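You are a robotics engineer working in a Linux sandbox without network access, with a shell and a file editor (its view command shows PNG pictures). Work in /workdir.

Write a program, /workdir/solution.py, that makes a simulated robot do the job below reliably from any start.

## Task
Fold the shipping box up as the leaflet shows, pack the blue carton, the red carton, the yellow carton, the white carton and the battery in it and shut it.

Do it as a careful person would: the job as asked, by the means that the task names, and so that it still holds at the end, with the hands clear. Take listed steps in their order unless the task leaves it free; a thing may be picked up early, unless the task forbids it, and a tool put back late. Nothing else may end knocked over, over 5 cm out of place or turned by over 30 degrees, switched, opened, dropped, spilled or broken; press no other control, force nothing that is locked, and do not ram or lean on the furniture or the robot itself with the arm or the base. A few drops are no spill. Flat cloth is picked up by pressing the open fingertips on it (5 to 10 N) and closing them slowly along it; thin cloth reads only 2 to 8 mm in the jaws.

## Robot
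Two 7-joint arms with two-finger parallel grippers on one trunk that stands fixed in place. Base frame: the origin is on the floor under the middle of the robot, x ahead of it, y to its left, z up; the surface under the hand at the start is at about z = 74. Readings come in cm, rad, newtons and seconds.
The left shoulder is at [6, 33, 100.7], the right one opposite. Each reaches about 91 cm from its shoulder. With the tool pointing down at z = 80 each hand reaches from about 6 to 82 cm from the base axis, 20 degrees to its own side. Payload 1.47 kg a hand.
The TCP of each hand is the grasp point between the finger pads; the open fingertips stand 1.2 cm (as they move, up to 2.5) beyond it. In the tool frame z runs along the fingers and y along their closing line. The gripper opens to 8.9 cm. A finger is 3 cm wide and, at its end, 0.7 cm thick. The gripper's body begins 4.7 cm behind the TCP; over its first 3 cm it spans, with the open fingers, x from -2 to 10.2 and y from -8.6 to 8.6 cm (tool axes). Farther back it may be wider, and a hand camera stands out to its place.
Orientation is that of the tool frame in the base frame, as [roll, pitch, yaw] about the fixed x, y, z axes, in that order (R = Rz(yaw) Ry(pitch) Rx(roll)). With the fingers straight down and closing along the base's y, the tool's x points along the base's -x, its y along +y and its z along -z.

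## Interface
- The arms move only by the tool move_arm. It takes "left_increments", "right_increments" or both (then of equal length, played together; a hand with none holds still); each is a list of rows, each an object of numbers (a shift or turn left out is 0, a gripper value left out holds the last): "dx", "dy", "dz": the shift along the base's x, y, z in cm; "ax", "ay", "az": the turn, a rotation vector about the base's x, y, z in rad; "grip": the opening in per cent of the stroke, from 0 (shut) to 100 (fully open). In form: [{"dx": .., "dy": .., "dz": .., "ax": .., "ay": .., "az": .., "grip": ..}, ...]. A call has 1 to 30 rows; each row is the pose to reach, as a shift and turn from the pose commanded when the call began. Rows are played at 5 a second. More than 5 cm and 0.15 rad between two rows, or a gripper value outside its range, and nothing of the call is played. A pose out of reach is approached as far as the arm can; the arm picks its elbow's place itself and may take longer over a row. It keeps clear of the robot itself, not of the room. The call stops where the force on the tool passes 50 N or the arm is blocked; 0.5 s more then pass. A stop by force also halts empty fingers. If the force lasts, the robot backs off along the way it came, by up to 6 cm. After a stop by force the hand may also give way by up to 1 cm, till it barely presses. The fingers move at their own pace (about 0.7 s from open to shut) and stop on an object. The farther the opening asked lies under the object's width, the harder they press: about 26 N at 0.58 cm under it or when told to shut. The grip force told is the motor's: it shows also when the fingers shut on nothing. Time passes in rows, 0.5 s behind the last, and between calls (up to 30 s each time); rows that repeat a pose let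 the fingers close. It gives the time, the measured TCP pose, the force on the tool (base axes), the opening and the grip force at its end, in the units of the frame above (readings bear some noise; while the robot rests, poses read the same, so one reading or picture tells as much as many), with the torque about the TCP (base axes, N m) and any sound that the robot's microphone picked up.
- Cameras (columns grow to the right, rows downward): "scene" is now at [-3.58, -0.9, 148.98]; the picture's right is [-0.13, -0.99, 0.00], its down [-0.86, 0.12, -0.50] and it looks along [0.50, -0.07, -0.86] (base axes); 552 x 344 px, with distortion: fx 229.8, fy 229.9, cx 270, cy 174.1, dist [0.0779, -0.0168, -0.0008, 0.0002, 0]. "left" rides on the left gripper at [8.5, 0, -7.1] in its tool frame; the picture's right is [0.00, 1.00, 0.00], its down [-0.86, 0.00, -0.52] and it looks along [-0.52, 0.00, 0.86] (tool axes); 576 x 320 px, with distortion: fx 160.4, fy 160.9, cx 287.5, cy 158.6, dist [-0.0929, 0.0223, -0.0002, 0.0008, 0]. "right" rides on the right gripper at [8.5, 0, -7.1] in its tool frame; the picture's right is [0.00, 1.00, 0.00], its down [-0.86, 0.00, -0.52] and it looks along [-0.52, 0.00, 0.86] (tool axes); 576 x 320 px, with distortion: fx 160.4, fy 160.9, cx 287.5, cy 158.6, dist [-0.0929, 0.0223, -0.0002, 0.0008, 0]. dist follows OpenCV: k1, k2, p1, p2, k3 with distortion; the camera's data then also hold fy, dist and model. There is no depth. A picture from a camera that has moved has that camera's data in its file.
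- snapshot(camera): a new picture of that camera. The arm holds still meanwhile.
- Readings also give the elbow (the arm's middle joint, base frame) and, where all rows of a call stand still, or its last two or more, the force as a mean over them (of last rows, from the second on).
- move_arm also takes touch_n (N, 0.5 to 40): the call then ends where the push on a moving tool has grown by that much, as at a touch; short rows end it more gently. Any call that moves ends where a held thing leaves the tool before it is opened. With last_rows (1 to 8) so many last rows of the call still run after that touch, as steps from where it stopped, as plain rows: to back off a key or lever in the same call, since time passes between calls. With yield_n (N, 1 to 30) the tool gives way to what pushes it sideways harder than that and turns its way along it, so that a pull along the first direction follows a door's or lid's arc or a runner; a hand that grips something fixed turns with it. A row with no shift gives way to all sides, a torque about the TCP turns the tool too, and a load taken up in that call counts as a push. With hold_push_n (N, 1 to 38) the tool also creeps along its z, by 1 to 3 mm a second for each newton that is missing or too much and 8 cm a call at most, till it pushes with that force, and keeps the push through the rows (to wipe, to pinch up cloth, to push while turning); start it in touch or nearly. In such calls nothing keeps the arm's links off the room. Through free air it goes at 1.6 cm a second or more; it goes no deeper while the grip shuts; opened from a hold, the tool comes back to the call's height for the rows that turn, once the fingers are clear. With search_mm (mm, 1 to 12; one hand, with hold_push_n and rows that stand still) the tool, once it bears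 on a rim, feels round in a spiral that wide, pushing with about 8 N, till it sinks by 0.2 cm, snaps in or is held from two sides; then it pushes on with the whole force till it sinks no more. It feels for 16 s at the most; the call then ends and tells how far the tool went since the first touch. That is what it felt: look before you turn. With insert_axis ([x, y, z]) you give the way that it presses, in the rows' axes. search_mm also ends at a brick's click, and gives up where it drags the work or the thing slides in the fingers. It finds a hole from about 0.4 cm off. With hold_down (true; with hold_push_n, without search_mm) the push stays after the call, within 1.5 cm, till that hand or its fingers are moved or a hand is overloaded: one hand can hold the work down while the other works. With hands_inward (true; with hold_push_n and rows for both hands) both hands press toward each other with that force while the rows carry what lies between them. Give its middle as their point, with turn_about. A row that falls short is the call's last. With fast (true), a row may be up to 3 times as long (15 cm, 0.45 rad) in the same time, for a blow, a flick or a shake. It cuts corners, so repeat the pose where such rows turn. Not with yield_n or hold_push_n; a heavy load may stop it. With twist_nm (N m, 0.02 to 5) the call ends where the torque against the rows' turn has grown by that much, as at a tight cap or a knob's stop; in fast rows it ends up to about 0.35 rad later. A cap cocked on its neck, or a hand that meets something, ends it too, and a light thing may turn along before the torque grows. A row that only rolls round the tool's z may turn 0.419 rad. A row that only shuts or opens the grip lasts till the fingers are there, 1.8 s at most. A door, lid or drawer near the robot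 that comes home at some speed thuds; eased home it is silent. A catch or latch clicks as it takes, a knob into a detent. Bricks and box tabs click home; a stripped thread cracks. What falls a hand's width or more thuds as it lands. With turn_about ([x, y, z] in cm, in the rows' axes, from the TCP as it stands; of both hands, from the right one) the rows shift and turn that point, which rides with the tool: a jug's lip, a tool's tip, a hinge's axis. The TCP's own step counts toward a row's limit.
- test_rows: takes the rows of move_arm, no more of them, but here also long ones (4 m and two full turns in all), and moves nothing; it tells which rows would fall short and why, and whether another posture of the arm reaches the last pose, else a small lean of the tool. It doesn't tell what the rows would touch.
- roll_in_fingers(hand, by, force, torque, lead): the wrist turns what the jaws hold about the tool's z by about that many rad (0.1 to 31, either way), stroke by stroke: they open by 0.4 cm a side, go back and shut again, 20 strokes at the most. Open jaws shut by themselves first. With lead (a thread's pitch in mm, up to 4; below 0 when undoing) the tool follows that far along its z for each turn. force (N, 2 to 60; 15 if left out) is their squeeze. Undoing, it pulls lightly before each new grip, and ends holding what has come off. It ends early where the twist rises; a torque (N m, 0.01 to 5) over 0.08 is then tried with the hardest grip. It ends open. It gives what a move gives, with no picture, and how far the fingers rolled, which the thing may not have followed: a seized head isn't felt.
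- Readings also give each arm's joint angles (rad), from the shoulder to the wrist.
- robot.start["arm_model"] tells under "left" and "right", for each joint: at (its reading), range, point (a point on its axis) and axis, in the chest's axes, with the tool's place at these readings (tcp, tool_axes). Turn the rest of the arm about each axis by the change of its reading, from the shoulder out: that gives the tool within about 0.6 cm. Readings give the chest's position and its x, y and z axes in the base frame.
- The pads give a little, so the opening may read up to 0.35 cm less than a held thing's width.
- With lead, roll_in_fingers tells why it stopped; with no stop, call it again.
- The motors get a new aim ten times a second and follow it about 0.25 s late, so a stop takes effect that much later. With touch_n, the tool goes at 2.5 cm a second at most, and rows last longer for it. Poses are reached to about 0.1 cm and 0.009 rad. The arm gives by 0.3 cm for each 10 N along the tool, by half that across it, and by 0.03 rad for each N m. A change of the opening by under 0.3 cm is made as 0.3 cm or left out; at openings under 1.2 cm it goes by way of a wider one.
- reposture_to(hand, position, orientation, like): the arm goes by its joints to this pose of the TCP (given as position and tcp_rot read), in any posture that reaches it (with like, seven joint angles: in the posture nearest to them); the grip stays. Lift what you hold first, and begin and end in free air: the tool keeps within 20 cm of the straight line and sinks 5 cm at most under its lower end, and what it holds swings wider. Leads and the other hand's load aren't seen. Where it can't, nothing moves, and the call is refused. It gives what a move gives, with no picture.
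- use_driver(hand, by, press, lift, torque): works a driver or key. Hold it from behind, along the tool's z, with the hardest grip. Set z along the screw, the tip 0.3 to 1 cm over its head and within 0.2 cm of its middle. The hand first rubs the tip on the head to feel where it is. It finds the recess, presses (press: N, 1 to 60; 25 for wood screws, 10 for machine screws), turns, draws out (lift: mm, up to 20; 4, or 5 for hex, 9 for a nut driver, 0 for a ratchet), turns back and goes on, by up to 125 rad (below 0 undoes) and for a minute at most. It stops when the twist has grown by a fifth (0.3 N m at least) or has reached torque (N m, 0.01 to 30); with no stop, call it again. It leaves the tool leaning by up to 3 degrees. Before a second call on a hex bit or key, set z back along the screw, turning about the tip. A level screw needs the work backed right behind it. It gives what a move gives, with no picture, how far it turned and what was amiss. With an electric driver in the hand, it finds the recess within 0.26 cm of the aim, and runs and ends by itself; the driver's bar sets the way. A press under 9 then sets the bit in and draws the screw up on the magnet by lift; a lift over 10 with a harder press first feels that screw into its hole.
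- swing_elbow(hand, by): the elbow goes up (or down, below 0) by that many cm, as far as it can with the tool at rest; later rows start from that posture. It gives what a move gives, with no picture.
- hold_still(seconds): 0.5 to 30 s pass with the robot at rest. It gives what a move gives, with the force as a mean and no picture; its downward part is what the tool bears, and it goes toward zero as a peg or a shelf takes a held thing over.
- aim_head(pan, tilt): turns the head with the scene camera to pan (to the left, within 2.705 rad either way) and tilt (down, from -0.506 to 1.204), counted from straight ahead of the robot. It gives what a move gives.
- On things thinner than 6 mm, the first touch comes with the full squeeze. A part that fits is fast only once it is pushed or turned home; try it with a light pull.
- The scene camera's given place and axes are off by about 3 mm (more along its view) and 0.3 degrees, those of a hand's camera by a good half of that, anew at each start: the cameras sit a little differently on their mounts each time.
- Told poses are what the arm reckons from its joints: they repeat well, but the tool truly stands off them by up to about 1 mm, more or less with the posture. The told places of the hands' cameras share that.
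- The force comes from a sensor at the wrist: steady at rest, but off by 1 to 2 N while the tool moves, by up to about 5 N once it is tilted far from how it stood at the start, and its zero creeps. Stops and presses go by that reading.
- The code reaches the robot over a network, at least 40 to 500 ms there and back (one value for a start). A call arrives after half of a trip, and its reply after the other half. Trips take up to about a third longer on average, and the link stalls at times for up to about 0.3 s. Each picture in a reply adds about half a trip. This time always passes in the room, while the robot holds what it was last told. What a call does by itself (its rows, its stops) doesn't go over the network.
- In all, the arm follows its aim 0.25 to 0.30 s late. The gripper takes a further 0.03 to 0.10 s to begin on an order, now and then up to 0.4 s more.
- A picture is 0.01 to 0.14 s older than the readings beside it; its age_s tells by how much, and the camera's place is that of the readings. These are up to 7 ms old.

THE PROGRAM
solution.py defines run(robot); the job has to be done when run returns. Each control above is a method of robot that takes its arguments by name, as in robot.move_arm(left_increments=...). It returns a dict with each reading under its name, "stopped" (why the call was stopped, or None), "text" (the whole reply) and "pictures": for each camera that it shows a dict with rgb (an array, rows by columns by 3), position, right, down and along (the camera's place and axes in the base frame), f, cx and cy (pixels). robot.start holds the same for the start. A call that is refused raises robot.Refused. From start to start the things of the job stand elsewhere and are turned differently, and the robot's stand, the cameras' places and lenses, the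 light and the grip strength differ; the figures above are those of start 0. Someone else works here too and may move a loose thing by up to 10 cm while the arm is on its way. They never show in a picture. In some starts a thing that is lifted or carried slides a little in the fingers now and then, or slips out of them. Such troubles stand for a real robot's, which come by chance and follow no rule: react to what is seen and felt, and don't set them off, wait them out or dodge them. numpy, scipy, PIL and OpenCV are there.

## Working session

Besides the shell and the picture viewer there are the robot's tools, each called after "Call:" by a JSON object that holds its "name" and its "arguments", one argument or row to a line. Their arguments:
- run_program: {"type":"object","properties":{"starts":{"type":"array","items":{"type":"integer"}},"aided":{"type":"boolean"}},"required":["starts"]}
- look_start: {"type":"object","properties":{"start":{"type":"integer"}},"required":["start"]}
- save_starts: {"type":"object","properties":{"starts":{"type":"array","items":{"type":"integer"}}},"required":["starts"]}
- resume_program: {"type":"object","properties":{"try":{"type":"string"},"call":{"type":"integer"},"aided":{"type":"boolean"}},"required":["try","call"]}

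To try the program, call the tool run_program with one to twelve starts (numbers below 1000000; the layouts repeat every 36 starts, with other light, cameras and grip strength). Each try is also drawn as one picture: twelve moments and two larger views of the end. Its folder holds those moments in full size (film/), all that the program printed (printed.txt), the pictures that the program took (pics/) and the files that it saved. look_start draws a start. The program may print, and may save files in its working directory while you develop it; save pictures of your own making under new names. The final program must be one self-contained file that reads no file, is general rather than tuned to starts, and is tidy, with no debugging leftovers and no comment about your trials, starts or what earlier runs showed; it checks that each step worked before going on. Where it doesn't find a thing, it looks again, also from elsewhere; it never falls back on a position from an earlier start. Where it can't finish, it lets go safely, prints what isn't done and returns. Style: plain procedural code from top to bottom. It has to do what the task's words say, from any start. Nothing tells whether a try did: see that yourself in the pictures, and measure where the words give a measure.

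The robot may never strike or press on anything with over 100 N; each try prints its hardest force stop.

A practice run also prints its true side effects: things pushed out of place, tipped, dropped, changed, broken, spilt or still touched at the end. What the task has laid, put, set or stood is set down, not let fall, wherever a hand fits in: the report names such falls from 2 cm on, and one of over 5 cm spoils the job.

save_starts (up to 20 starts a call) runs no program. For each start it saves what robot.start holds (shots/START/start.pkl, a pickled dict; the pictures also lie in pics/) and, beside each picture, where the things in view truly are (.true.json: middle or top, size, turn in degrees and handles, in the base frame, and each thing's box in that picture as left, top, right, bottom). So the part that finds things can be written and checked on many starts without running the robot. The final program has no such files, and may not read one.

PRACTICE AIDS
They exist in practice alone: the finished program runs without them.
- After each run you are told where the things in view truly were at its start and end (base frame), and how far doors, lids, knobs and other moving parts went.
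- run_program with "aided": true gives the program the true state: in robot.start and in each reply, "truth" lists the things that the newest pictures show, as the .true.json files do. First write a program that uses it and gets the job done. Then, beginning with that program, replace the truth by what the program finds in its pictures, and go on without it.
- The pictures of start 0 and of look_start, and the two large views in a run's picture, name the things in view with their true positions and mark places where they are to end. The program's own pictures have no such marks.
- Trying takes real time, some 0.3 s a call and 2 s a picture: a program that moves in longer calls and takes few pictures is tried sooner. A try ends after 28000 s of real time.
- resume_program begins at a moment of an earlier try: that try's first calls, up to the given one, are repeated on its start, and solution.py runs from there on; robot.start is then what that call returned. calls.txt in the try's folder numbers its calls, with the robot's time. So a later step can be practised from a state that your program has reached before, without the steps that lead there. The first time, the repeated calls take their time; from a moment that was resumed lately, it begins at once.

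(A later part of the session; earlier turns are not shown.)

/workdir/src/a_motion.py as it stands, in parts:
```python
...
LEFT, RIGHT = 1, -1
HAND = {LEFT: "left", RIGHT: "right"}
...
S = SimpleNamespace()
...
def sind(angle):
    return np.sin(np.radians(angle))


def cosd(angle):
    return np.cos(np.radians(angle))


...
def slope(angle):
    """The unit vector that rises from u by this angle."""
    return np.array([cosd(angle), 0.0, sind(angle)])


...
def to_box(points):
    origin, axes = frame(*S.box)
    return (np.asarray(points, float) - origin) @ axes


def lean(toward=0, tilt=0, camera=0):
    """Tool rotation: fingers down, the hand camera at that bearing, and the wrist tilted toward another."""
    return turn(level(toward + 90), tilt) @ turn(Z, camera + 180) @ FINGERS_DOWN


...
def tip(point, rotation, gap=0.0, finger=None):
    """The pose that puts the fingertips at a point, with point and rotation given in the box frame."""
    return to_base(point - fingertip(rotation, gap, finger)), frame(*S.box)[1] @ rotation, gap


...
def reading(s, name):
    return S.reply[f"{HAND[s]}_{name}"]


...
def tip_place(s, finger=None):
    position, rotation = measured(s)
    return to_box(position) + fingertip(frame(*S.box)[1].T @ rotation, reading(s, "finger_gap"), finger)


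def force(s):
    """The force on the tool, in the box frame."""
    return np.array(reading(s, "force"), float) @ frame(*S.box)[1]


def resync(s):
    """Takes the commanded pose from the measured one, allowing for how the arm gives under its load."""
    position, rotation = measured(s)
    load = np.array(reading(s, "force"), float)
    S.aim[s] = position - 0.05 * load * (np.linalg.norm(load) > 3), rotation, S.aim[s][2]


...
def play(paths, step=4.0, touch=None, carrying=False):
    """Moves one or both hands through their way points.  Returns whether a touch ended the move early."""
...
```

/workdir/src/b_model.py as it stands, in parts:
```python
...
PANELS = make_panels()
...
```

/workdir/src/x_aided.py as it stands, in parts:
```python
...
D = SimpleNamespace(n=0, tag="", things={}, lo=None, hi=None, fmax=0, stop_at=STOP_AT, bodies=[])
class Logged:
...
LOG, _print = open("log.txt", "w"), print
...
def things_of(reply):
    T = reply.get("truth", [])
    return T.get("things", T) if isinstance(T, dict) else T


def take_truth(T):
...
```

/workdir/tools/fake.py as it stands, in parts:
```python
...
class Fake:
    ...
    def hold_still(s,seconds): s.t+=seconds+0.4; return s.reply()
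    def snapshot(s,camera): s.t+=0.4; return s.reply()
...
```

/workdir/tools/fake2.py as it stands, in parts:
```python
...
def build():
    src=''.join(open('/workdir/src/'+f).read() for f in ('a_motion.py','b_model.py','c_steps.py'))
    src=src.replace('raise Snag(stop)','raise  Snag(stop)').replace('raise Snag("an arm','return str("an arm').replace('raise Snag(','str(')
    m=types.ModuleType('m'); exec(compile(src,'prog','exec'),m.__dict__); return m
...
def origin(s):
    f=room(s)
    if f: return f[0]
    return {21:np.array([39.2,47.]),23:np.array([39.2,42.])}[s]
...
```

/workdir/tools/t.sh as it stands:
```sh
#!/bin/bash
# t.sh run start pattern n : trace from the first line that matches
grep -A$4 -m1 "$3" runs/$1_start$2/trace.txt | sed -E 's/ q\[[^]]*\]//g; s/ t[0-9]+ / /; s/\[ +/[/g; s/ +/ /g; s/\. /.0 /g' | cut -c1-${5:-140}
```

```bash
cd /workdir; cat src/c_steps.py | sed -n 420,670p
```

```text
    play({s: [near, with_gap(near, 0), with_gap(near, 0)]}, step=0.1)
    if abs(reading(s, "finger_gap") - grip.width) > 0.5:
        play({s: [with_gap(near, grip.gap)] * 2})
        raise Snag(f"the {name} is not between the fingers")


def carry(s, grip, goal, camera):
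    """Takes the gripped item round the lid and over the walls to a point, and sets it down there."""
    start, end = to_box(grip.point), to_box(goal)
    side = np.sign(start[1]) if abs(start[1]) > 6 else s
    corners = []
    if start[0] > 4 and abs(start[1]) < 21 and np.abs(start[:2]).max() > 10:
        corners.append((start[0], 21 * side, 0))
    if start[0] > 4 and np.abs(start[:2]).max() > 10 and abs(end[1]) < 10:
        corners.append((2, 21 * side, 0))
    way = [grip.point] + [to_base(corner) for corner in corners]
    if not corners:
        way.append((grip.point + goal) / 2)
    clear = 7.2 * Z
    poses = [grip_pose(grip.point + Z, grip.camera, grip.tilt, grip.width)]
    poses += [grip_pose(point + clear, grip.camera, grip.tilt, grip.width) for point in way]
    poses += swing((way[-1] + clear, grip.camera), (goal + clear, camera), grip.tilt, grip.width)
    play({s: [with_gap(pose, 0) for pose in poses]}, carrying=True)
    play({s: with_gap(grip_pose(goal + 3 * Z, camera, grip.tilt, grip.width), 0)}, step=1.5, carrying=True)
    play({s: with_gap(grip_pose(goal - 0.05 * Z, camera, grip.tilt, grip.width), 0)}, step=0.4, touch=3, carrying=True)
    if tip_place(s)[2] > end[2] + 2.2:
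        raise Snag("the item does not go down")
    opened = with_gap(S.aim[s], reading(s, "finger_gap") + 0.7)
    play({s: [opened] * 2 + [(opened[0] - back * opened[1][:, 2], *opened[1:]) for back in (2, 8)]})


def free_spot(s, name, grip, heights):
    """A bare place on the table, well within reach, where an item can be set down to be gripped anew."""
    spots = [grip.point + (i, j, 0) for i in range(-20, 21, 2) for j in range(-20, 21, 2)]

    def cost(point):
        upright = grip_pose(point, 0, 0, 0)
        beside = abs(to_box(point)[1]) < 17 or to_box(point)[1] * s < 0
        return (np.linalg.norm(point - grip.point) / 10 + max(0, overreach(s, upright) + 2) + 10 * beside
                + 10 * (point[0] < S.table_front + 6) + max(0, 9 - elbow_room(heights, point)))

    return min(spots, key=cost) * [1, 1, 0] + TABLE * Z


def in_place(name):
    """Whether an item lies in the box where it leaves room for the others and for the lid's wings and flap."""
    _, place, direction = ITEMS[name]
    x, y, yaw, _ = S.items[name]
    off = np.abs(to_box((x, y, TABLE))[:2] - place) / ((1.2, 0.7) if direction == 0 else (0.7, 1.2))
    return off.max() < 1 and abs(wrap(yaw - S.box[2] - direction, 180)) < 12


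def pack(name):
    """One go at bringing an item to its place in the box."""
    s = visit_item(name)
    if in_place(name):
        return
    heights = height_map(name)
    grip = choose_grip(s, name, heights)
    pick(s, name, grip)
    if grip.direct:
        _, place, direction = ITEMS[name]
        goal = to_base((*place, 0.3))
        camera = unwound(s, goal, S.box[2] - s * direction)[0]
    else:
        goal = free_spot(s, name, grip, heights)
        camera = unwound(s, goal, S.box[2] - 90 * s if grip.tilt < 30 else grip.camera)[0]
    carry(s, grip, goal, camera)
    S.items[name] = (goal[0], goal[1], camera + (90 if grip.width > 4 else 0), S.items[name][3])
    look_at_item(s, name)


def place_for_packing():
    """Puts the box where both hands reach into it and its open lid hangs over none of the items."""
    things = loose_outlines()

    def cost(place):
        origin, axes = frame(*place)
        u, v, _ = ((things - origin) @ axes).T
        gaps = np.hypot(np.maximum(np.abs(u - 15) - 7, 0), np.maximum(np.abs(v) - 11, 0))
        far = max(overreach(s, grip_pose(origin + 5 * axes[:, 0], 0, 0, 0)) for s in HAND)
        return awkwardness(place) / 10 + abs(place[2]) / 15 + max(0, 8 - gaps.min()) + 3 * max(0, far)

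    move_box(*min(((*spot, yaw) for spot in spots_around() for yaw in range(-40, 41, 5)), key=cost))


# ---------------------------------------------------------------- shutting

def cradle(s, wall, lid, out, ahead, gap, back=0.0, shift=(0, 0, 0)):
    """Half-open fingers straddling the crease between lid and wing: one behind the lid, one outside the wing."""
    wrist = np.array([0, sind(35) * s, cosd(35)])
    y = np.array([-0.6, 0.66 * s, -0.46])
    y -= wrist * (y @ wrist)
    y /= np.linalg.norm(y)
    x = np.cross(y, wrist) * np.sign(np.cross(y, wrist)[0])
    rotation = np.array([x, np.cross(x, wrist), -wrist]).T
    wing = lid_hinge(wall) + 9.5 * slope(wall + lid) + ahead * slope(wall + lid + 90) + (8.76 + out) * s * V + shift
    return tip(wing + 1.45 * x - gap / 2 * y + back * wrist, rotation, gap)


def shut_wings():
    """Both hands raise the lid, squeeze its wings in and lower them between the side walls."""
    def both(path, step=4.0):
        play({s: path(s) for s in HAND}, step)

    def sag(lid):
        return np.interp(lid, [15, 55], [0, -0.4]), 0, np.interp(lid, [0, 8, 25, 50], [0, -0.25, -0.25, 0])

    start = S.fold["back wall"] + S.fold["lid"] - 9
    both(lambda s: [cradle(s, start, 0, 1.7, 0, 3, back) for back in (9, 0)])
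    both(lambda s: [cradle(s, wall, 0, 1.7, 1.65 * (wall - start) / (90 - start), 3)
                    for wall in np.linspace(start, 90, 7)[1:]], 2)
    both(lambda s: [cradle(s, 90, 2, *squeeze) for squeeze in
                    ((1.0, 1.75, 3.2), (0.5, 2.1, 3.8), (-0.1, 2.4, 4.2), (-0.4, 2.4, 4.2))])
    for angles in ((8, 14, 20), (26, 32, 38), (44, 50, 56, 62)):
        both(lambda s: [cradle(s, 90, lid, -0.4, 2.4, 4.2, shift=sag(lid)) for lid in angles])
        if max(np.linalg.norm(force(s)) for s in HAND) > 12:
            both(lambda s: [cradle(s, 90, lid, 1.0, 2.4, 4.2) for lid in (angles[0], angles[0] / 2, 0)])
            raise Snag("a wing stands on a wall")
    both(lambda s: [cradle(s, 90, 62, 1.0, 2.4, 4.2, back, sag(62)) for back in (0, 10)])


def tuck_flap(s):
    """Bends the flap in behind the front wall and presses the lid home, while the other hand backs the box."""
    other, camera, v = -s, -90 * s, 2.5 * s
    backing, start = lean(90 * other, 25), S.fold["back wall"] + S.fold["lid"] - 90

    def on_flap(lid, flap, radius, up=0):
        point = lid_hinge(90) + 13.3 * slope(90 + lid) + radius * slope(90 + lid + flap) + 0.15 * slope(lid + flap)
        return tip(point + v * V + up * Z, lean(180, 30, camera), 3.4, -U)

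    play({other: [tip(point, backing) for point in ((11, 12 * other, 14), (11, 4 * other, 7), (10.5, 2 * other, 3),
                                                    (8.5, 2 * other, 3))],
          s: [on_flap(start, 45, 3, 8)] + [on_flap(start, 45, 3, 5)] * 3})
    play({s: [on_flap(start, *bend) for bend in ((45, 3), (65, 3), (80, 2.8), (95, 2.6), (105, 2.5), (112, 2.5))]
          + [on_flap(lid, 112, 2.4) for lid in np.linspace(start, 75, 6)[1:]]})
    u = tip_place(s, U)[0]

    def on_lid(z, tilt=0, gap=5.6):
        return tip((u, v, z), lean(180, tilt, camera), gap, U)

    play({s: [on_lid(7.1, 24, 3.8), on_lid(6.7, 15, 4.4), on_lid(6.2, 8, 5.2), on_lid(5.6)]})
    for z in (5.2, 4.9, 4.75):
        play({s: on_lid(z)}, step=0.2)
        if force(s)[2] > 6:
            break
    wait(2)
    play({s: on_lid(10), other: tip((11, 2 * other, 3), backing)})
    play({other: tip((11, 6 * other, 11), backing)})


# ---------------------------------------------------------------- the job

def attempt(what, action, done, tries=3):
    """Does a step until a look shows that it has worked."""
    for _ in range(tries):
        if done():
            return
        stage(what)
        try:
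            action()
        except (Snag, S.robot.Refused) as snag:
            print(f"{what}: {snag}")
            back_off()
        park(*[s for s in HAND if not S.holder or s != S.holder[0]])
        look_at_box()
    if not done():
        raise Stuck(what)


def back_off():
    """Opens the fingers and draws both hands back along their own axes."""
    S.holder = None
    for s in HAND:
        position, rotation, _ = S.aim[s]
        gap = min(STROKE, reading(s, "finger_gap") + 1.5)
        play({s: [(position, rotation, gap), (position - 8 * rotation[:, 2], rotation, gap)]}, step=2)


def folded(panel, angle):
    return lambda: S.fold[panel] > angle


def strain_at_front(s):
    """How hard it is for hand s to work the front wall, camera outward, while the other hand holds its side."""
    winding = unwound(s, to_base((0, 0, 0)), S.box[2] + 90 * s)[1]
    return winding + 20 * max(0, overreach(-s, tip((2.5, -9.15 * s, 1), lean())) + 2)


def fold_box():
    first = min(HAND, key=strain_at_front)
    for s in (first, -first):
        attempt(f"folding up the {HAND[s]} side", lambda: fold_side(s), folded(f"{HAND[s]} side", 68))
    for s in (-first, first):
        attempt(f"folding in the {HAND[s]} front ear", lambda: fold_ear(s, -1), folded(f"{HAND[s]} front ear", 80))
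    attempt("raising the front wall", lambda: (take_hold(-first, hold_side), lift_front(first)), folded("front wall", 22))
    attempt("locking the front wall", lambda: fold_front(first), folded("front wall", 80), 4)
    attempt("folding in the left back ear", lambda: (take_hold(RIGHT, hold_front), draw_near(), fold_ear(LEFT, 1)),
            folded("left back ear", 80))
    attempt("folding in the right back ear", lambda: fold_ear(RIGHT, 1), folded("right back ear", 80))
    attempt("raising the back wall", lambda: raise_back(RIGHT), folded("back wall", 30))
    attempt("folding the lid's flap", lambda: fold_flap(RIGHT), folded("lid flap", 48))
    for s in (RIGHT, LEFT):
        attempt(f"folding the {HAND[s]} wing", lambda: fold_wing(s), folded(f"{HAND[s]} lid wing", 45))


def pack_box():
    stage("place")
    take_hold(RIGHT, hold_front)
    place_for_packing()
    let_go()
    look_at_box()
    for name in ITEMS:
        attempt(f"packing the {name}", lambda: pack(name), lambda: name in S.items and in_place(name), 6)
        S.packed.append(name)


def hold_packed(s):
    hold_front(s, 3.2)


def shut_box():
    stage("square")
    spot = handy_spot()
    if abs(S.box[2]) > 8 or awkwardness(S.box) > awkwardness(spot) + 3:
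        take_hold(RIGHT, hold_packed)
        move_box(*spot, 0)
        let_go()
        look_at_box()
    attempt("lowering the wings into the box", shut_wings, folded("lid", 40))
    attempt("tucking in the flap", lambda: tuck_flap(LEFT), folded("lid", 84))


def run(robot):
    S.robot, S.reply = robot, robot.start
    S.aim = {s: (*measured(s), min(STROKE, reading(s, "finger_gap"))) for s in HAND}
    S.holder, S.clicks, S.packed, S.items = None, 0, [], {}
    try:
        survey()
        fold_box()
        pack_box()
        shut_box()
    except Stuck as stuck:
        print(f"Not finished: gave up at {stuck}.")
```

```bash
cd /workdir; tools/t.sh 045 13 "raising the front" 45 200; echo; cat runs/045_start13/log.txt
```

```text
# == raising the front wall (call 72, t=139)
c73 let_go/445 [1.7 5.3 5.1] g0.00 F[1.1 0.7 0.4] | [-4.1 -20.6 17.0 ] g0.00 F[0.3 0.2 0.3]
c74 park/249 [6.0 20.3 17.0 ] g0.00 F[0.5 0.8 -0.5] | [-4.1 -20.6 17.0 ] g0.00 F[0.0 0.1 0.2]
c75 hold_side/405 [2.5 9.1 0.9] g0.28 F[-0.9 2.2 4.8] | [-4.2 -20.6 17.0 ] g0.00 F[0.1 -0.0 0.3]
# box 54.4 -14.8 14 ls=91 lfe=95 rs=79 rfe=95
c79 move_box/460 [3.0 9.0 1.9] g0.28 F[-1.0 0.5 4.5] | [-3.9 -20.6 17.0 ] g0.00 F[0.1 -0.0 0.4]
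c80 lift_front/582 [2.8 9.1 0.9] g0.28 F[0.2 -1.0 2.9] | [-13.1 -0.0 0.3] g8.56 F[-2.4 -0.3 -0.1]
c81 lift_front/583 [3.3 9.4 0.9] g0.32 F[5.8 0.0 2.7] | [-12.3 -0.0 2.6] g8.63 F[-6.6 -1.0 0.4]
c82 lift_front/589 [3.1 9.3 0.8] g0.32 F[5.2 0.5 3.4] | [-8.9 -0.0 6.9] g8.56 F[-2.9 0.2 1.2]
c83 lift_front/590 [2.9 9.2 0.8] g0.32 F[3.0 0.1 3.1] | [-3.2 -0.0 9.2] g8.53 F[-1.5 0.7 0.1]
c84 lift_front/591 [2.9 9.2 0.8] g0.32 F[2.8 -0.2 3.1] | [-3.2 -0.0 9.2] g8.53 F[-1.3 0.8 0.2]
c85 lift_front/592 [2.7 9.2 0.8] g0.28 F[1.2 0.2 3.9] | [-12.3 -0.0 11.5] g8.53 F[0.4 -0.1 0.0 ]
c86 park/249 [2.7 9.2 0.8] g0.28 F[1.1 0.8 4.6] | [-4.1 -20.6 17.0 ] g0.00 F[0.2 0.1 0.2]
# box 54.5 -14.7 14 fw=43 ls=91 lfe=95 rs=79 rfe=95
# q r4:2.4..2.8
# == locking the front wall (call 89, t=170)
c90 fold_front/616 [2.6 9.1 0.7] g0.32 F[0.6 0.2 3.6] | [-8.1 -1.5 9.2] g0.00 F[-1.2 -0.7 2.0 ]
c91 fold_front/619 [2.7 9.1 0.7] g0.32 F[1.4 -0.3 3.3] | [-5.2 -1.5 7.5] g4.20 F[-1.2 1.0 4.0 ]
# NOTE c92 fold_front: stopped in row 12 (right hand): the held thing left the tool
c92 fold_front/619 [2.7 9.1 0.8] g0.28 F[1.8 -1.2 -0.2] | [-5.1 -1.6 3.8] g4.20 F[-1.7 -0.3 2.8]
c93 play/215 [2.7 9.1 0.8] g0.32 F[1.8 -0.8 2.8] | [-5.1 -1.6 3.9] g4.16 F[0.2 -0.9 4.4]
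c94 fold_front/619 [2.7 9.1 0.8] g0.32 F[1.8 -0.9 3.3] | [-6.3 -1.5 2.3] g1.93 F[3.7 -0.2 9.8]
c95 fold_front/623 [2.7 9.1 0.8] g0.32 F[1.9 -0.8 3.4] | [-6.4 -1.5 2.3] g1.93 F[2.0 0.2 12.5]
# locking the front wall: the inner wall is not down against the front wall
c96 back_off/979 [2.6 8.9 8.5] g1.80 F[0.1 0.4 -0.4] | [-6.4 -1.5 2.3] g1.93 F[1.7 0.4 12.1]
c97 back_off/979 [2.6 8.9 8.5] g1.80 F[-0.1 0.0 -0.2] | [-6.9 -1.5 9.7] g3.40 F[-0.0 -0.5 0.3]
c98 park/249 [6.1 20.1 17.0 ] g0.00 F[1.0 0.6 0.0 ] | [-4.2 -20.7 17.0 ] g0.00 F[0.0 0.0 0.2]
c99 park/253 [6.1 20.1 17.0 ] g0.00 F[0.8 0.6 -0.5] | [-4.1 -20.6 17.0 ] g0.00 F[0.1 0.1 0.4]
# box 54.3 -14.9 14 fw=43 wt=55 iw=35 ls=79 lfe=88 rs=79 rfe=88
# == locking the front wall (call 102, t=199)
c103 hold_side/405 [2.4 9.1 0.8] g0.28 F[-0.8 1.6 4.1] | [-3.8 -20.5 17.0 ] g0.00 F[0.2 0.0 0.3]
# box 54.4 -15.0 14 fw=52 wt=55 iw=35 ls=91 lfe=89 rs=79 rfe=88
c107 fold_front/614 [2.4 9.2 0.8] g0.28 F[-0.9 0.9 5.1] | [-9.0 -1.5 4.0 ] g7.56 F[0.1 -0.1 0.2]
c108 fold_front/619 [2.4 9.2 0.8] g0.28 F[-0.9 0.6 4.8] | [-5.4 -1.6 7.4] g4.16 F[0.0 0.2 0.7]
c109 fold_front/619 [2.7 9.3 0.8] g0.32 F[3.4 0.6 3.4] | [-5.4 -1.5 3.8] g4.56 F[-4.2 0.3 6.7]
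c110 fold_front/619 [2.4 9.2 0.8] g0.28 F[0.6 0.7 3.8] | [-5.6 -1.5 3.0 ] g2.92 F[8.7 0.3 20.5]
# locking the front wall: the inner wall jams
c111 back_off/979 [2.3 9.1 8.5] g1.80 F[-0.3 0.2 -0.5] | [-5.8 -1.5 3.0 ] g2.92 F[5.9 -0.6 21.5]
c112 back_off/979 [2.4 9.0 8.4] g1.80 F[0.1 0.3 -0.4] | [-6.9 -1.5 9.8] g4.40 F[0.1 -0.1 -0.1]
c113 park/249 [6.0 20.1 17.0 ] g0.00 F[0.4 0.2 -0.4] | [-4.1 -20.6 17.0 ] g0.00 F[0.2 -0.0 0.2]
# box 54.3 -15.0 14 fw=52 wt=55 iw=35 ls=79 lfe=84 rs=79 rfe=96
# == locking the front wall (call 116, t=228)
c117 hold_side/405 [2.6 9.1 0.9] g0.28 F[-1.0 2.3 4.6] | [-4.0 -20.7 17.0 ] g0.00 F[0.1 0.1 0.2]
# box 54.4 -15.0 14 fw=46 wt=55 iw=35 ls=92 lfe=88 rs=79 rfe=95
c121 fold_front/614 [2.5 9.1 0.9] g0.28 F[-0.4 1.6 4.5] | [-9.1 -1.5 4.0 ] g7.56 F[0.1 -0.0 0.2]
c122 fold_front/619 [2.5 9.1 0.9] g0.28 F[-0.2 1.2 4.3] | [-5.3 -1.5 7.5] g4.16 F[-0.1 -0.2 0.5]

== survey  (call 0, t=0)
   box 54.5 -14.2 15 
dict_keys(['blue carton', 'red carton', 'yellow carton', 'white carton', 'battery'])
      q r7:-0.1..2.7
== folding up the right side  (call 6, t=11)
   box 54.8 -14.5 15 
   box 54.8 -14.4 15 rs=79
== folding up the left side  (call 25, t=49)
   box 54.6 -13.9 15 rs=76
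   box 54.7 -14.3 14 ls=78 rs=76
== folding in the left front ear  (call 46, t=92)
   box 54.7 -14.2 14 ls=79 lfe=95 rs=76
== folding in the right front ear  (call 55, t=109)
   box 54.5 -14.7 14 ls=78 lfe=95 rs=75
   box 54.6 -14.7 14 ls=78 lfe=95 rs=79 rfe=96
== raising the front wall  (call 72, t=139)
   box 54.4 -14.8 14 ls=91 lfe=95 rs=79 rfe=95
   box 54.5 -14.7 14 fw=43 ls=91 lfe=95 rs=79 rfe=95
      q r4:2.4..2.8
== locking the front wall  (call 89, t=170)
   NOTE c92 fold_front: stopped in row 12 (right hand): the held thing left the tool
locking the front wall: the inner wall is not down against the front wall
   box 54.3 -14.9 14 fw=43 wt=55 iw=35 ls=79 lfe=88 rs=79 rfe=88
== locking the front wall  (call 102, t=199)
   box 54.4 -15.0 14 fw=52 wt=55 iw=35 ls=91 lfe=89 rs=79 rfe=88
locking the front wall: the inner wall jams
   box 54.3 -15.0 14 fw=52 wt=55 iw=35 ls=79 lfe=84 rs=79 rfe=96
== locking the front wall  (call 116, t=228)
   box 54.4 -15.0 14 fw=46 wt=55 iw=35 ls=92 lfe=88 rs=79 rfe=95
locking the front wall: the inner wall jams
   box 54.4 -15.1 14 fw=46 wt=55 iw=35 ls=79 lfe=85 rs=79 rfe=96
== locking the front wall  (call 130, t=257)
   box 54.5 -15.1 14 fw=46 wt=55 iw=35 ls=90 lfe=87 rs=79 rfe=95
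locking the front wall: the inner wall jams
   box 53.7 -15.3 13 fw=46 wt=55 iw=35 ls=79 lfe=86 rs=79 rfe=96
Not finished: gave up at locking the front wall.
```

```bash
cd /workdir; cat steps.py | head -150; ls runs/045_start13 runs/045_start13/film runs/045_start13/pics | head -80
```

```text
Z=np.array([0,0,1.])
def aside(s): return tip((0,17*s,12),lean(90*s,25))
def away(s):
    h=HAND[s]; move({h:[rise(h,11),aside(s)]})
def nudge(h,d):
    p,R=S['cmd'][h]; return p+S['B']@np.array(d,float),R,S['grip'][h]
def hold(s,u,v,tilt=25,press=1.2,toward=90):
    h=HAND[s]; R=lean(toward*s,tilt)
    move({h:[rise(h,11),tip((u,v,9),R),tip((u,v,1.0),R),tip((u,v,0.3),R),tip((u-0.2,v+0.15*s,0.3-press/2),R),tip((u-0.4,v+0.3*s,0.3-press),R)]}); rep(h,'hold')
def brace(s,push):
    h=HAND[s]; f=force(h)
    move({h:nudge(h,np.r_[(f[:2]-push[:2])/14,(f[2]-28)/30])}); rep(h,'brace')
def lift(s,hinge,out,width,yaw,angles,squeeze=10,shrink=0):
    """hinge: (u,v) of the point on the crease; out: direction (deg) from crease to the free edge"""
    h=HAND[s]; d=np.array([cosd(out),sind(out),0]); H=np.array([*hinge,0]); gap=6
    def at(r,a,z): return tip(H+d*r*cosd(a)+Z*(z+r*sind(a)),lean(out,6+a/3,yaw),gap,d)
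    brace(-s,-4*d)
    r=width-0.7
    move({h:[rise(h,11),at(width+0.6,0,9),at(width+0.6,0,0.8),at(width+0.6,0,0.2),at(width+0.6,0,-0.15),at(width+0.6,0,-0.3),at(width,0,-0.35),at(r,0,-0.4)]+[at(r,0,z) for z in (-0.25,-0.15,-0.05,0.05)]})
    print(where(h,d),force(h)); r-=np.clip((squeeze-force(h)@d)/12,-0.5,0.6)
    move({h:[at(r,0,0.05)]*2+[at(r-shrink*a/50,a,0.05) for a in angles]}); rep(h,'lifted',d); look(h)
    ok=force(h)@d>1.5
    move({h:nudge(h,d*2.5+Z*0.5)},step=1)
    if not ok: raise SystemExit
def side(s):
    h=HAND[s]
    lift(s,(0,9.15*s),90*s,4.85,180,np.r_[1:15:2,16:53:4])
    R=lean(90*s,33)
    def at(a): return tip((0,s*(9.15+3.8*cosd(a)+0.5*sind(a)),max(0.6,0.15+3.8*sind(a)-0.5*cosd(a))),R)
    move({h:[tip((0,s*15.5,5),R),tip((0,s*15,0.6),R)]+[at(a) for a in np.linspace(15,144,14)]},step=2); wait(6); rep(h,'folded'); look(h)
    move({h:[at(a) for a in (130,115,100,90,80,70)]+[tip((0,s*13,9),R)]},step=2); look(h,'rest',True)
def ear(s,e,hand=None):
    h=hand or HAND[s]; R=lean(0,0); inner=(0,-s,0)
    def at(a,gap=6.5,z=2.5,rho=4.2,back=0):
        u=e*(6.82+rho*cosd(a)+0.15*sind(a)+1.5); v=(9.5 if e<0 else 9.2)-rho*sind(a)+0.15*cosd(a)+(0.9 if a<90 else 0)+back
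        return tip((u,s*v,z),R,gap,inner)
    def pinch(gap,z=2.5): return tip((e*1.6,s*(9.3-gap),z),R,gap,inner)
    move({h:[rise(h,11),at(0,z=9,back=1.6),at(0,back=1.6)]+[at(a) for a in np.linspace(0,115,12)]+[pinch(4.5),pinch(3),pinch(1.7)]},step=2.5)
    wait(3); rep(h,'pinched',inner); look(h)
    move({h:[pinch(4),pinch(4,9)]},step=2); look(h,'rest',True)
def front(s):
    h=HAND[s]; yaw=180+90*s; inner=(1,0,0)
    lift(s,(-7.15,0),180,10.15,yaw,np.r_[1:12:1.2,13:30:2,32:54:3],shrink=0.6)
    clamp(-s,2.5)
    R=lean(180,31,yaw)
    def up(a): return tip((-7.15-9*cosd(a)-0.75*sind(a),1.5*s,max(0.6,0.15+9*sind(a)-0.5*cosd(a))),R)
    move({h:[tip((-19,1.5*s,6),R),tip((-18.5,1.5*s,0.8),R)]+[up(a) for a in np.linspace(10,88,10)]},step=2); rep(h,'up'); look(h)
    roll(s)
def roll(s):
    h=HAND[s]; yaw=180+90*s; inner=(1,0,0); v=1.5*s
    def over(b):
        t=np.interp(b,[50,115],[31,0]); R=lean(180,t,yaw)
        n=np.array([-cosd(b),0,sind(b)]); d=np.array([sind(b),0,cosd(b)])
        w=np.interp(b,[0,20,90,180],[0,12,52,62])
        H=np.array([-7.15,v,4.97])+0.69*np.array([sind(w),0,cosd(w)])
        rho=np.interp(b,[0,70,160],[4.2,4.2,3.7])
        p=H+rho*d+(0.15+max(0,0.7*cosd(b+t)))*n
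        return tip(p,R,min(6,max(0,p[0]+7.3)/cosd(t)),inner)
    for b in range(0,180,20):
        ok=move({h:[over(b+k) for k in (5,10,15,20)]}); rep(h,b+20,inner); look(h)
        if not ok or np.linalg.norm(force(h))>25: raise SystemExit
    R=lean(0,0,yaw)
    move({h:[tip((-6.8,v,1.6),R,0)]*3}); rep(h,'pinch'); print(S['r'][h+'_gripper_force']); look(h)
    move({h:[tip((-6.8,v,z),R,0) for z in (1.3,1.0,0.7,0.5)]}); rep(h,'down'); print(S['r'][h+'_gripper_force']); look(h)
    move({h:[tip((-6.8,v,1.0),R,3.5)]*2+[tip((-6.8,v,9),R,3.5)]}); look(h,'rest',True)
def clamp(s,u):
    h=HAND[s]; R=lean(0,0); Q=lean(-90*s,1.5)
    move({h:[rise(h,6),tip((u,9.7*s,7),R,4),tip((u,9.7*s,1.0),R,4),tip((u,9.15*s,0.9),Q,0.8),tip((u,9.15*s,0.9),Q,0),tip((u,9.15*s,0.9),Q,0),tip((u,9.15*s,0.5),Q,0)]}); rep(h,'clamp'); look(h)
def seat(s):
    h=HAND[s]; o=HAND[-s]; R=lean(-90*s,35); v=-6.5*s
    p,Q=S['cmd'][o]
    move({o:[(p,Q,35),(p+Z*8,Q,35),tip((-3,v*1.3,10),R),tip((-6.6,v,8),R),tip((-6.6,v,6),R)]}); rep(o,'over')
    move({o:[tip((-6.6,v,z),R) for z in (5.6,5.2,4.9,4.6)]}); rep(o,'press'); look(h)
    p,Q=S['cmd'][h]
    move({h:[(p,Q,15)]*2}); rep(o,'eased'); rep(h); look(h)
    move({h:[(p,Q,0)]*2}); rep(o,'shut'); rep(h); look(h)
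    move({h:[(p,Q,35)]*2+[(p+Z*8,Q,35)]}); look(h)
    move({o:tip((-6.6,v*1.3,10),R)}); look(h,'rest',True)
def grip_front(s,v=3.5):
    h=HAND[s]; R=lean(0,0,180+90*s)
    move({h:[rise(h,11),tip((-6.8,v*s,9),R,3),tip((-6.8,v*s,1.6),R,3),tip((-6.8,v*s,1.5),R,0),tip((-6.8,v*s,1.5),R,0),tip((-6.8,v*s,1.2),R,0)]}); rep(h,'grip front')
def leave(s):
    h=HAND[s]; p,R=S['cmd'][h]
    move({h:[(p+Z*0.2,R,35),(p+Z*0.2,R,35),(p+Z*8,R,35),aside(s)]})
def back(s):
    h=HAND[s]; o=HAND[-s]; p0,R0=S['cmd'][o]; piv=S['c']+S['B']@np.array([-7.3,0,0]); ax=S['B'][:,1]
    def tilted(t): T=turn(ax,-t); return piv+T@(p0-piv),T@R0,0
    R=lean(90*s,50); r=11.3
    def at(a):
        t=np.interp(a,[36,60],[50,72])
        return tip((8.75+r*cosd(a),10.5*s,0.15+r*sind(a)-2.3/np.tan(np.radians(t))-1.1/sind(t)),lean(90*s,t))
    move({h:[rise(h,11),tip((17.5,19*s,9),R),tip((17.5,18*s,3.2),R)],o:[tilted(0),tilted(10),tilted(20)]})
    move({h:at(34)},step=2.5)
    move({h:[at(a) for a in (34,36,40,45)],o:[tilted(t) for t in (15,10,5,0)]}); rep(h,'down'); rep(o)
    move({h:[at(a) for a in np.linspace(50,97,9)]}); wait(4); rep(h,'up'); rep(o); look('scene')
    move({h:[at(a) for a in np.linspace(90,50,5)]+[tip((17,19*s,9),lean(90*s,65))]}); look('scene','rest',True)
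V=np.array([0,1.,0])
def elev(a): return np.array([cosd(a),0,sind(a)])
def inplane(out,along,g,flip=1):
    z=-(cosd(g)*out+sind(g)*along); x=(sind(g)*out-cosd(g)*along)*flip
    return np.array([x,np.cross(z,x),z]).T
def hinge2(a): return np.array([7.15,0,0.15])+4.8*elev(a)
def flap(s,a=54,top=108):
    h=HAND[s]; C=hinge2(a)+13.3*elev(a); g=30
    def at(f,gap=0,back=0):
        R=inplane(s*V,elev(a+f),g); return tip(C+5.2*s*V+2.1*elev(a+f)-back*R[:,2],R,gap)
    move({h:[at(0,6,10),at(0,6),at(0,0.8),at(0),at(0)]}); rep(h,'flap grip'); look('scene')
    move({h:[at(f) for f in np.arange(7.5,top+1,7.5)]}); wait(2); rep(h,'flap'); look('scene')
    move({h:[at(90),at(75),at(62),at(62,3),at(62,3,7)]}); look('scene','rest',True)
def wing(s,a=54,top=92):
    h=HAND[s]; e=elev(a); n=elev(a+90); C=hinge2(a)+8.76*s*V; g=48
    def at(w,gap=0,back=0):
        out=s*V*cosd(w)+n*sind(w); R=inplane(out,e,g); return tip(C+2*out+8.8*e-back*R[:,2],R,gap)
    move({h:[at(0,6,9),at(0,6),at(0,0.8),at(0),at(0)]}); rep(h,'wing grip'); look('scene')
    move({h:[at(w) for w in np.arange(7.5,top+1,7.5)]}); rep(h,'wing'); look('scene')
    move({h:[at(70),at(52),at(52,3),at(52,3,6)]}); look('scene','half')
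    R=inplane(s*V,e,g)
    def push(w,y,gap): return tip(C+w*s*V+8.8*e+y*n,R,gap,n)
    move({h:[push(6,2.3,5),push(3.5,2.3,5)]+[push(w,2.5,4) for w in (2.5,1.5,0.5)]+[push(-0.7,2.5,3.2),push(-1.5,2.3,2.7),push(-2,1.7,2),push(-2.1,1.0,1.2)]},step=2); wait(3); rep(h,'pinch'); look('scene')
    move({h:[push(-2,2.5,3.5),push(0,3,4),push(3,3,5),push(7,3,5)]},step=2.5); look('scene','rest',True)
def wing(s,a=42,top=105,g=15,w0=20):
    h=HAND[s]; e=elev(a); n=elev(a+90); C=hinge2(a)+8.76*s*V
    def at(w,gap=0,back=0):
        out=s*V*cosd(w)+n*sind(w); R=inplane(out,e,g,-1); return tip(C+1.3*out+8.6*e-back*R[:,2],R,gap)
    move({h:[at(w0,7,9),at(w0,7),at(w0,0.8),at(w0),at(w0)]}); rep(h,'wing grip'); look('scene')
    move({h:[at(w) for w in np.linspace(w0,top,13)[1:]]}); wait(2); rep(h,'wing'); look('scene')
    move({h:[at(80),at(58),at(58,3),at(58,3,7)]}); look('scene','rest',True)
def pack(s,c,yaw,w,u,v,along):
    h=HAND[s]; b=np.degrees(np.arctan2(S['B'][1,0],S['B'][0,0]))
    p=S['B'].T@(np.array([c[0],c[1],74])-S['c']); y0=(yaw-b+90)%180+90
    y1=180 if along=='u' else 180+90*np.sign(y0-180)
    R0=lean(0,0,y0); R1=lean(0,0,y1); P=lambda z,g:tip((p[0],p[1],z),R0,g); Q=lambda z,g:tip((u,v,z),R1,g)
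    move({h:[rise(h,12),P(9,w+3),P(0.7,w+3)]})
    sh=lambda t:(t[0],t[1],0)
    move({h:[P(0.7,w+0.3),sh(P(0.7,w)),sh(P(0.7,w))]}); rep(h,'picked')
    move({h:[sh(P(7,w)),sh(tip((min(u,0),22*s,7),R1,w)),sh(Q(7,w)),sh(Q(1.6,w))]}); wait(0.5); rep(h,'over'); g=S['r'][h+'_finger_gap']
    move({h:[sh(Q(1.2,w)),sh(Q(1.02,w))]}); rep(h,'set')
    move({h:[Q(1.02,g+0.7)]*3+[Q(9,g+0.7)]}); rep(h,'free')
def vblock(s,lam,va,na,gap,back=0,d=(0,0,0),bw=90):
    b=np.array([0,0.574*s,0.82]); y=np.array([-0.6,0.66*s,-0.46]); b/=np.linalg.norm(b); y-=b*(y@b); y/=np.linalg.norm(y)
    x=np.cross(y,-b); x=x*np.sign(x[0]); R=np.array([x,np.cross(-b,x),-b]).T
    al=bw+lam; e=elev(al); n=elev(al+90)
    A=hinge2(bw)+9.5*e+na*n+(8.76+va)*s*V+np.array(d)
    return tip(A+1.45*x-gap/2*y+back*b,R,gap)
def both(f,**kw): return move({HAND[s]:f(s) for s in (1,-1)},**kw)
def rep2(tag): rep('left',tag); rep('right',tag); look('scene',tag)
def shut_wings():
    both(lambda s:[vblock(s,0,1.7,0,3,9,bw=33),vblock(s,0,1.7,0,3,0,bw=33)]); rep2('behind')
    both(lambda s:[vblock(s,0,1.7,np.interp(b,[33,90],[0,1.65]),3,bw=b) for b in (40,50,60,70,80,90)],step=2); rep2('raised')
    both(lambda s:[vblock(s,2,1.0,1.75,3.2),vblock(s,2,0.5,2.1,3.8),vblock(s,2,-0.1,2.4,4.2),vblock(s,2,-0.4,2.4,4.2)]); rep2('wings')
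runs/045_start13:
calls.txt
film
film.png
log.txt
look001.pkl
look002.pkl
look003.pkl
look004.pkl
look005.pkl
look006.pkl
look007.pkl
look008.pkl
look009.pkl
look010.pkl
look011.pkl
look012.pkl
look013.pkl
look014.pkl
look015.pkl
look016.pkl
look017.pkl
look018.pkl
pics
printed.txt
solution.py
trace.txt

runs/045_start13/film:
00_0s.png
01_19s.png
02_45s.png
03_62s.png
04_87s.png
05_109s.png
06_139s.png
07_155s.png
08_191s.png
09_228s.png
10_257s.png
11_290s.png

runs/045_start13/pics:
000_left.json
000_left.png
000_right.json
000_right.png
000_scene.json
000_scene.png
005_scene.json
005_scene.png
006_left.json
006_left.png
007_right.json
007_right.png
012_scene.json
012_scene.png
013_left.json
013_left.png
014_right.json
014_right.png
029_scene.json
029_scene.png
030_left.json
030_left.png
031_right.json
031_right.png
039_scene.json
039_scene.png
040_left.json
040_left.png
041_right.json
041_right.png
056_scene.json
056_scene.png
057_left.json
057_left.png
058_right.json
058_right.png
067_scene.json
```

```bash
cd /workdir; cat > tools/build.sh <<'EOF'
#!/bin/bash
# build.sh aided|try [stop_at]
cd /workdir
if [ "$1" = aided ]; then (cat src/a_motion.py src/b_model.py src/c_steps.py; echo; echo "STOP_AT = '$2'"; cat src/x_aided.py) > solution.py; fi
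if [ "$1" = try ]; then (cat src/a_motion.py src/b_model.py src/c_steps.py; echo; echo "STOP_AT = '$2'"; cat src/x_aided.py src/y_resume.py src/z_try.py) > solution.py; fi
python -m py_compile solution.py && wc -l solution.py
EOF
cat > src/y_resume.py <<'EOF'


def peek(tag="", s=None, camera="scene"):
    r = S.robot.snapshot(camera=camera)
    take_truth(things_of(r))
    f = D.fold
    _print("%s fw%.0f wt%.0f iw%.0f s%.0f/%.0f e%.0f/%.0f d%s" % (tag, *[f[k] for k in ("front wall", "wall top", "inner wall", "left side", "right side", "left front ear", "right front ear")],
           np.r_[to_box((*D.box[:2], 74))[:2], D.box[2] - S.box[2]]), *([tip_place(s), "g%.2f" % reading(s, "finger_gap"), force(s)] if s else []))


def begin(robot, holder=None, gaps={}):
    S.robot, S.reply = Logged(robot), robot.start
    S.holder, S.clicks, S.packed, S.items = holder, 0, [], {}
    D.fold, D.items = {k: 0.0 for k in PANELS}, {}
    r = robot.snapshot(camera="scene")
    take_truth(things_of(r))
    S.box, S.fold, S.items = D.box, dict(D.fold), dict(D.items)
    S.blank, S.table_front = np.array(S.box), D.origin[0] - 13.3
    S.reply = robot.hold_still(seconds=0.5)
    S.aim = {s: (None, None, gaps.get(s, 0.0)) for s in HAND}
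    for s in HAND:
        resync(s)


def run(robot):
    import traceback
    try:
        trial(robot)
    except Exception:
        _print(traceback.format_exc()[-600:])
EOF
cat > src/z_try.py <<'EOF'


def trial(robot):
    s = RIGHT
    begin(robot, (LEFT, hold_side))
    camera, v = 90 * s, 1.5 * s
    slanted, upright = lean(180, 20, camera), lean(camera=camera)

    def behind(angle):
        return tip((-7.15 - 9 * cosd(angle) - 0.75 * sind(angle), v, 0.15 + 9 * sind(angle) - 0.5 * cosd(angle)), slanted)

    def over(angle):
        tilt = np.interp(angle, [40, 110], [20, 0])
        top = np.array([-7.15, v, 4.97]) + 0.69 * slope(90 - np.interp(angle, [0, 20, 90, 180], [0, 12, 52, 62]))
        point = (top + np.interp(angle, [70, 160], [4.2, 3.7]) * slope(90 - angle)
                 + (0.15 + max(0, 0.7 * cosd(angle + tilt))) * slope(180 - angle))
        return tip(point, lean(180, tilt, camera), np.clip((point[0] + 7.3) / cosd(tilt), 0, 6), U)

    play({s: [tip((-19, v, 10), slanted), tip((-19, v, 3), slanted)] + [behind(angle) for angle in np.linspace(22, 88, 9)]}, step=2.5)
    peek("up", s)
    for first in range(5, 180, 15):
        play({s: [over(angle) for angle in range(first, first + 15, 5)]})
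        peek(first + 10, s)
EOF
tools/build.sh try; grep -n "" runs/045_start13/calls.txt | sed -n 86,93p | cut -c1-150
```

```text
1245 solution.py
86:86 170.0 s move_arm
87:87 170.1 s snapshot
88:88 170.3 s snapshot
89:89 170.5 s snapshot
90:90 176.0 s move_arm
91:91 179.1 s move_arm
92:92 182.9 s move_arm
93:93 183.8 s move_arm
```

Call:
{"name": "resume_program", "arguments": {
  "try": "045_start13",
  "call": 89,
  "aided": true
}}

```text
start 13: the program ran to its end; ended at 171 s after 1 calls; force stops 0; side effects: order box left side is still touched; picture: runs/046_start13/film.png
truly, at the start (base frame, cm): shipping box middle [54.5, -14.2, 74.1], turned -75.0 degrees; carton middle [61.2, -41.0, 75.0], turned -42.0 degrees; shipping box inside top [54.7, -14.2, 74.3], turned -75.0 degrees; carton middle [77.7, 9.6, 75.0], turned -151.0 degrees; carton middle [67.1, -30.2, 74.9], turned -7.0 degrees; carton middle [50.5, 21.8, 75.0], turned -37.0 degrees; battery middle [65.1, 15.4, 74.8], turned 43.0 degrees; polish bottle middle [44.2, 27.0, 78.4], turned -90.0 degrees; shipping box left side middle [51.5, -3.0, 74.1], turned to 0.0 degrees (shut 90.0, open 0.0); shipping box right front ear middle [48.1, -27.9, 74.1], turned to -0.0 degrees (shut 90.0, open 0.0); shipping box right side middle [57.5, -25.4, 74.1], turned to 0.0 degrees (shut 90.0, open 0.0); shipping box left front ear middle [42.1, -5.6, 74.1], turned to -0.0 degrees (shut 90.0, open 0.0); oil bottle middle [44.2, 33.5, 77.8], turned -90.0 degrees; pick tin middle [37.2, 30.5, 75.4], turned -90.0 degrees; shipping box left back ear middle [60.7, -0.6, 74.1], turned to 0.0 degrees (shut 90.0, open 0.0); shipping box right back ear middle [66.7, -22.9, 74.1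], turned to 0.0 degrees (shut 90.0, open 0.0)
truly, at the end (base frame, cm): shipping box middle [54.5, -14.7, 74.1], turned -76.0 degrees; carton middle [61.2, -41.0, 75.0], turned -42.0 degrees; shipping box inside top [54.6, -14.7, 74.3], turned -76.0 degrees; carton middle [77.7, 9.6, 75.0], turned -151.0 degrees; carton middle [67.1, -30.2, 74.9], turned -7.0 degrees; carton middle [50.5, 21.8, 75.0], turned -37.0 degrees; battery middle [65.1, 15.4, 74.8], turned 43.0 degrees; shipping box left side middle [52.3, -5.9, 76.6], turned to 91.4 degrees (shut 90.0, open 0.0); shipping box left back ear middle [61.5, -3.6, 76.5], turned to -0.3 degrees (shut 90.0, open 0.0); shipping box left front ear middle [46.6, -10.3, 76.5], turned to 95.0 degrees (shut 90.0, open 0.0); shipping box back wall middle [63.8, -12.4, 74.1], turned to 0.0 degrees (shut 90.0, open 0.0); shipping box front wall middle [45.8, -16.9, 75.8], turned to 43.2 degrees (shut 90.0, open 0.0); shipping box wall top middle [43.9, -17.4, 77.7], turned to 1.4 degrees (shut 90.0, open 0.0); shipping box left lid wing middle [70.3, 0.0, 74.2], turned to 0.1 degrees (shut 90.0, open 0.0); shipping box inner wall middle [42.1, -17.8, 79.6], turned to 1.4 degrees (shut 90.0, open 0.0); shipping box right front ear middle [49.7, -22.9, 77.1], turned to 95.2 degrees (shut 90.0, open 0.0)
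truly, parts that move: shipping box left side turns from 90 (shut) to 0 (open) degrees: 0 at the start, 0 to 134.3 on the way, 91.4 at the end; shipping box right front ear turns from 90 (shut) to 0 (open) degrees: -0 at the start, -1.8 to 166.5 on the way, 95.2 at the end; shipping box right side turns from 90 (shut) to 0 (open) degrees: 0 at the start, 0 to 135.2 on the way, 78.9 at the end; shipping box left front ear turns from 90 (shut) to 0 (open) degrees: -0 at the start, -0.3 to 166.2 on the way, 95 at the end; shipping box left back ear turns from 90 (shut) to 0 (open) degrees: 0 at the start, -0.3 to 0.2 on the way, -0.3 at the end; shipping box right back ear turns from 90 (shut) to 0 (open) degrees: 0 at the start, -1.8 to 0.1 on the way, -1.2 at the end; shipping box left lid wing turns from 90 (shut) to 0 (open) degrees: 0 at the start, 0 to 0.1 on the way, 0.1 at the end; shipping box back wall turns from 90 (shut) to 0 (open) degrees: -0 at the start, -0.9 to 2.5 on the way, 0 at the end
Traceback (most recent call last):
  File "solution.py", line 1220, in run
    trial(robot)
    ~~~~~^^^^^^^
  File "solution.py", line 1227, in trial
    begin(robot, (LEFT, hold_side))
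    ~~~~~^^^^^^^^^^^^^^^^^^^^^^^^^^
  File "solution.py", line 1210, in begin
    S.blank, S.table_front = np.array(S.box), D.origin[0] - 13.3
                                              ^^^^^^^^
AttributeError: 'types.SimpleNamespace' object has no attribute 'origin'
```

```bash
cd /workdir; python - <<'EOF'
p='src/y_resume.py'
t=open(p).read()
t=t.replace('''    r = robot.snapshot(camera="scene")
    take_truth(things_of(r))
''','''    take_truth(sum((things_of(robot.snapshot(camera=c)) for c in ("scene", "left", "right")), []))
    if not hasattr(D, "origin"):
        D.origin = np.array([45.0, 30.0])
''')
t=t.replace('''def peek(tag="", s=None, camera="scene"):
    r = S.robot.snapshot(camera=camera)
    take_truth(things_of(r))
''','''def peek(tag="", s=None):
    take_truth(sum((things_of(S.robot.snapshot(camera=c)) for c in ["scene"] + ([HAND[s]] if s else [])), []))
''')
open(p,'w').write(t)
EOF
tools/build.sh try
```

```text
1245 solution.py
```

Call:
{"name": "resume_program", "arguments": {
  "try": "045_start13",
  "call": 89,
  "aided": true
}}

```text
start 13: the program ran to its end; ended at 200 s after 43 calls; force stops 0; side effects: order box inner is still touched; order box left side is still touched; picture: runs/047_start13/film.png
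truly, at the start (base frame, cm): shipping box middle [54.5, -14.2, 74.1], turned -75.0 degrees; carton middle [61.2, -41.0, 75.0], turned -42.0 degrees; shipping box inside top [54.7, -14.2, 74.3], turned -75.0 degrees; carton middle [77.7, 9.6, 75.0], turned -151.0 degrees; carton middle [67.1, -30.2, 74.9], turned -7.0 degrees; carton middle [50.5, 21.8, 75.0], turned -37.0 degrees; battery middle [65.1, 15.4, 74.8], turned 43.0 degrees; polish bottle middle [44.2, 27.0, 78.4], turned -90.0 degrees; shipping box left side middle [51.5, -3.0, 74.1], turned to 0.0 degrees (shut 90.0, open 0.0); shipping box right front ear middle [48.1, -27.9, 74.1], turned to -0.0 degrees (shut 90.0, open 0.0); shipping box right side middle [57.5, -25.4, 74.1], turned to 0.0 degrees (shut 90.0, open 0.0); shipping box left front ear middle [42.1, -5.6, 74.1], turned to -0.0 degrees (shut 90.0, open 0.0); oil bottle middle [44.2, 33.5, 77.8], turned -90.0 degrees; pick tin middle [37.2, 30.5, 75.4], turned -90.0 degrees; shipping box left back ear middle [60.7, -0.6, 74.1], turned to 0.0 degrees (shut 90.0, open 0.0); shipping box right back ear middle [66.7, -22.9, 74.1], turned to 0.0 degrees (shut 90.0, open 0.0)
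truly, at the end (base frame, cm): shipping box middle [54.1, -15.0, 74.1], turned -77.0 degrees; carton middle [61.2, -41.0, 75.0], turned -42.0 degrees; shipping box inside top [54.3, -14.9, 74.3], turned -77.0 degrees; carton middle [77.7, 9.6, 75.0], turned -151.0 degrees; carton middle [50.5, 21.8, 75.0], turned -37.0 degrees; battery middle [65.1, 15.4, 74.8], turned 43.0 degrees; shipping box wall top middle [47.3, -16.5, 78.9], turned to 98.0 degrees (shut 90.0, open 0.0); shipping box inner wall middle [49.2, -16.1, 77.1], turned to 42.5 degrees (shut 90.0, open 0.0); shipping box left side middle [52.0, -6.1, 76.6], turned to 91.3 degrees (shut 90.0, open 0.0); shipping box front wall middle [47.1, -16.6, 76.6], turned to 88.2 degrees (shut 90.0, open 0.0); shipping box right front ear middle [48.8, -22.5, 76.5], turned to 89.5 degrees (shut 90.0, open 0.0); shipping box left back ear middle [61.3, -3.9, 76.5], turned to -0.3 degrees (shut 90.0, open 0.0); shipping box left front ear middle [46.0, -10.5, 76.5], turned to 89.6 degrees (shut 90.0, open 0.0); shipping box right side middle [56.2, -23.8, 76.6], turned to 91.1 degrees (shut 90.0, open 0.0); shipping box back wall middle [63.4, -12.8, 74.1], turned to 0.0 degrees (shut 90.0, open 0.0); shipping box left lid wing middle [70.1, -0.4, 74.2], turned to 0.1 degrees (shut 90.0, open 0.0)
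truly, parts that move: shipping box left side turns from 90 (shut) to 0 (open) degrees: 0 at the start, 0 to 91.6 on the way, 91.3 at the end; shipping box right front ear turns from 90 (shut) to 0 (open) degrees: -0 at the start, -0 to 107.7 on the way, 89.5 at the end; shipping box right side turns from 90 (shut) to 0 (open) degrees: 0 at the start, 0 to 91.7 on the way, 91.1 at the end; shipping box left front ear turns from 90 (shut) to 0 (open) degrees: -0 at the start, -0 to 107.9 on the way, 89.6 at the end; shipping box left back ear turns from 90 (shut) to 0 (open) degrees: 0 at the start, -0.3 to 0 on the way, -0.3 at the end; shipping box right back ear turns from 90 (shut) to 0 (open) degrees: 0 at the start, 0 to 0 on the way, 0 at the end; shipping box back wall turns from 90 (shut) to 0 (open) degrees: 0 at the start, 0 to 0.1 on the way, 0 at the end; shipping box front wall turns from 90 (shut) to 0 (open) degrees: 43.2 at the start, 43.2 to 91.2 on the way, 88.2 at the end
up fw84 wt5 iw4 s91/79 e95/95 d[-0.  -0.1  0. ] [-8.2 -1.5  9.2] g0.00 [-1.   0.5 -0.1]
15 fw91 wt6 iw5 s91/79 e95/95 d[-0.  -0.1  0. ] [-7.  -1.5  9.8] g0.56 [-1.2 -0.4  1.2]
30 fw91 wt12 iw11 s91/79 e99/95 d[ 0.1 -0.   0. ] [-6.3 -1.5  9.2] g2.08 [-1.7 -1.1  1.3]
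45 fw91 wt20 iw14 s91/79 e105/95 d[ 0.1 -0.   0. ] [-5.7 -1.5  8.4] g3.28 [-1.6  0.1  3.4]
60 fw91 wt26 iw12 s91/79 e108/95 d[ 0.1 -0.   0. ] [-5.2 -1.5  7.6] g4.04 [-1.   0.5  3.7]
75 fw91 wt35 iw13 s91/79 e96/96 d[ 0.1 -0.   0. ] [-4.6 -1.5  6.8] g4.80 [1.7 0.3 6.6]
90 fw86 wt62 iw12 s91/80 e95/99 d[ 0.1 -0.   0. ] [-4.6 -1.5  5.7] g4.76 [1.1 0.6 7.4]
105 fw91 wt80 iw11 s91/88 e95/108 d[ 0.1 -0.   0. ] [-4.7 -1.5  4.8] g4.76 [-0.1  0.5  7.6]
120 fw91 wt91 iw8 s91/92 e103/107 d[ 0.1 -0.   0. ] [-4.9 -1.5  4.4] g4.48 [-5.9 -1.7 19.5]
135 fw91 wt90 iw11 s91/92 e103/106 d[ 0.1 -0.   0. ] [-5.  -1.5  4.4] g3.96 [-10.   -3.5  36.2]
150 fw88 wt95 iw44 s92/91 e90/90 d[ 0.1 -0.1  0. ] [-4.8 -1.5  3.9] g3.12 [ 3.7 -2.1 30.8]
165 fw88 wt98 iw43 s91/91 e90/90 d[-0.2 -0.1  0. ] [-5.6 -1.4  2.6] g2.64 [ 7.   0.6 11.1]
180 fw88 wt98 iw42 s91/91 e90/90 d[-0.5 -0.2 -1. ] [-5.8 -1.4  2.6] g2.64 [ 9.6  0.7 13.7]
```

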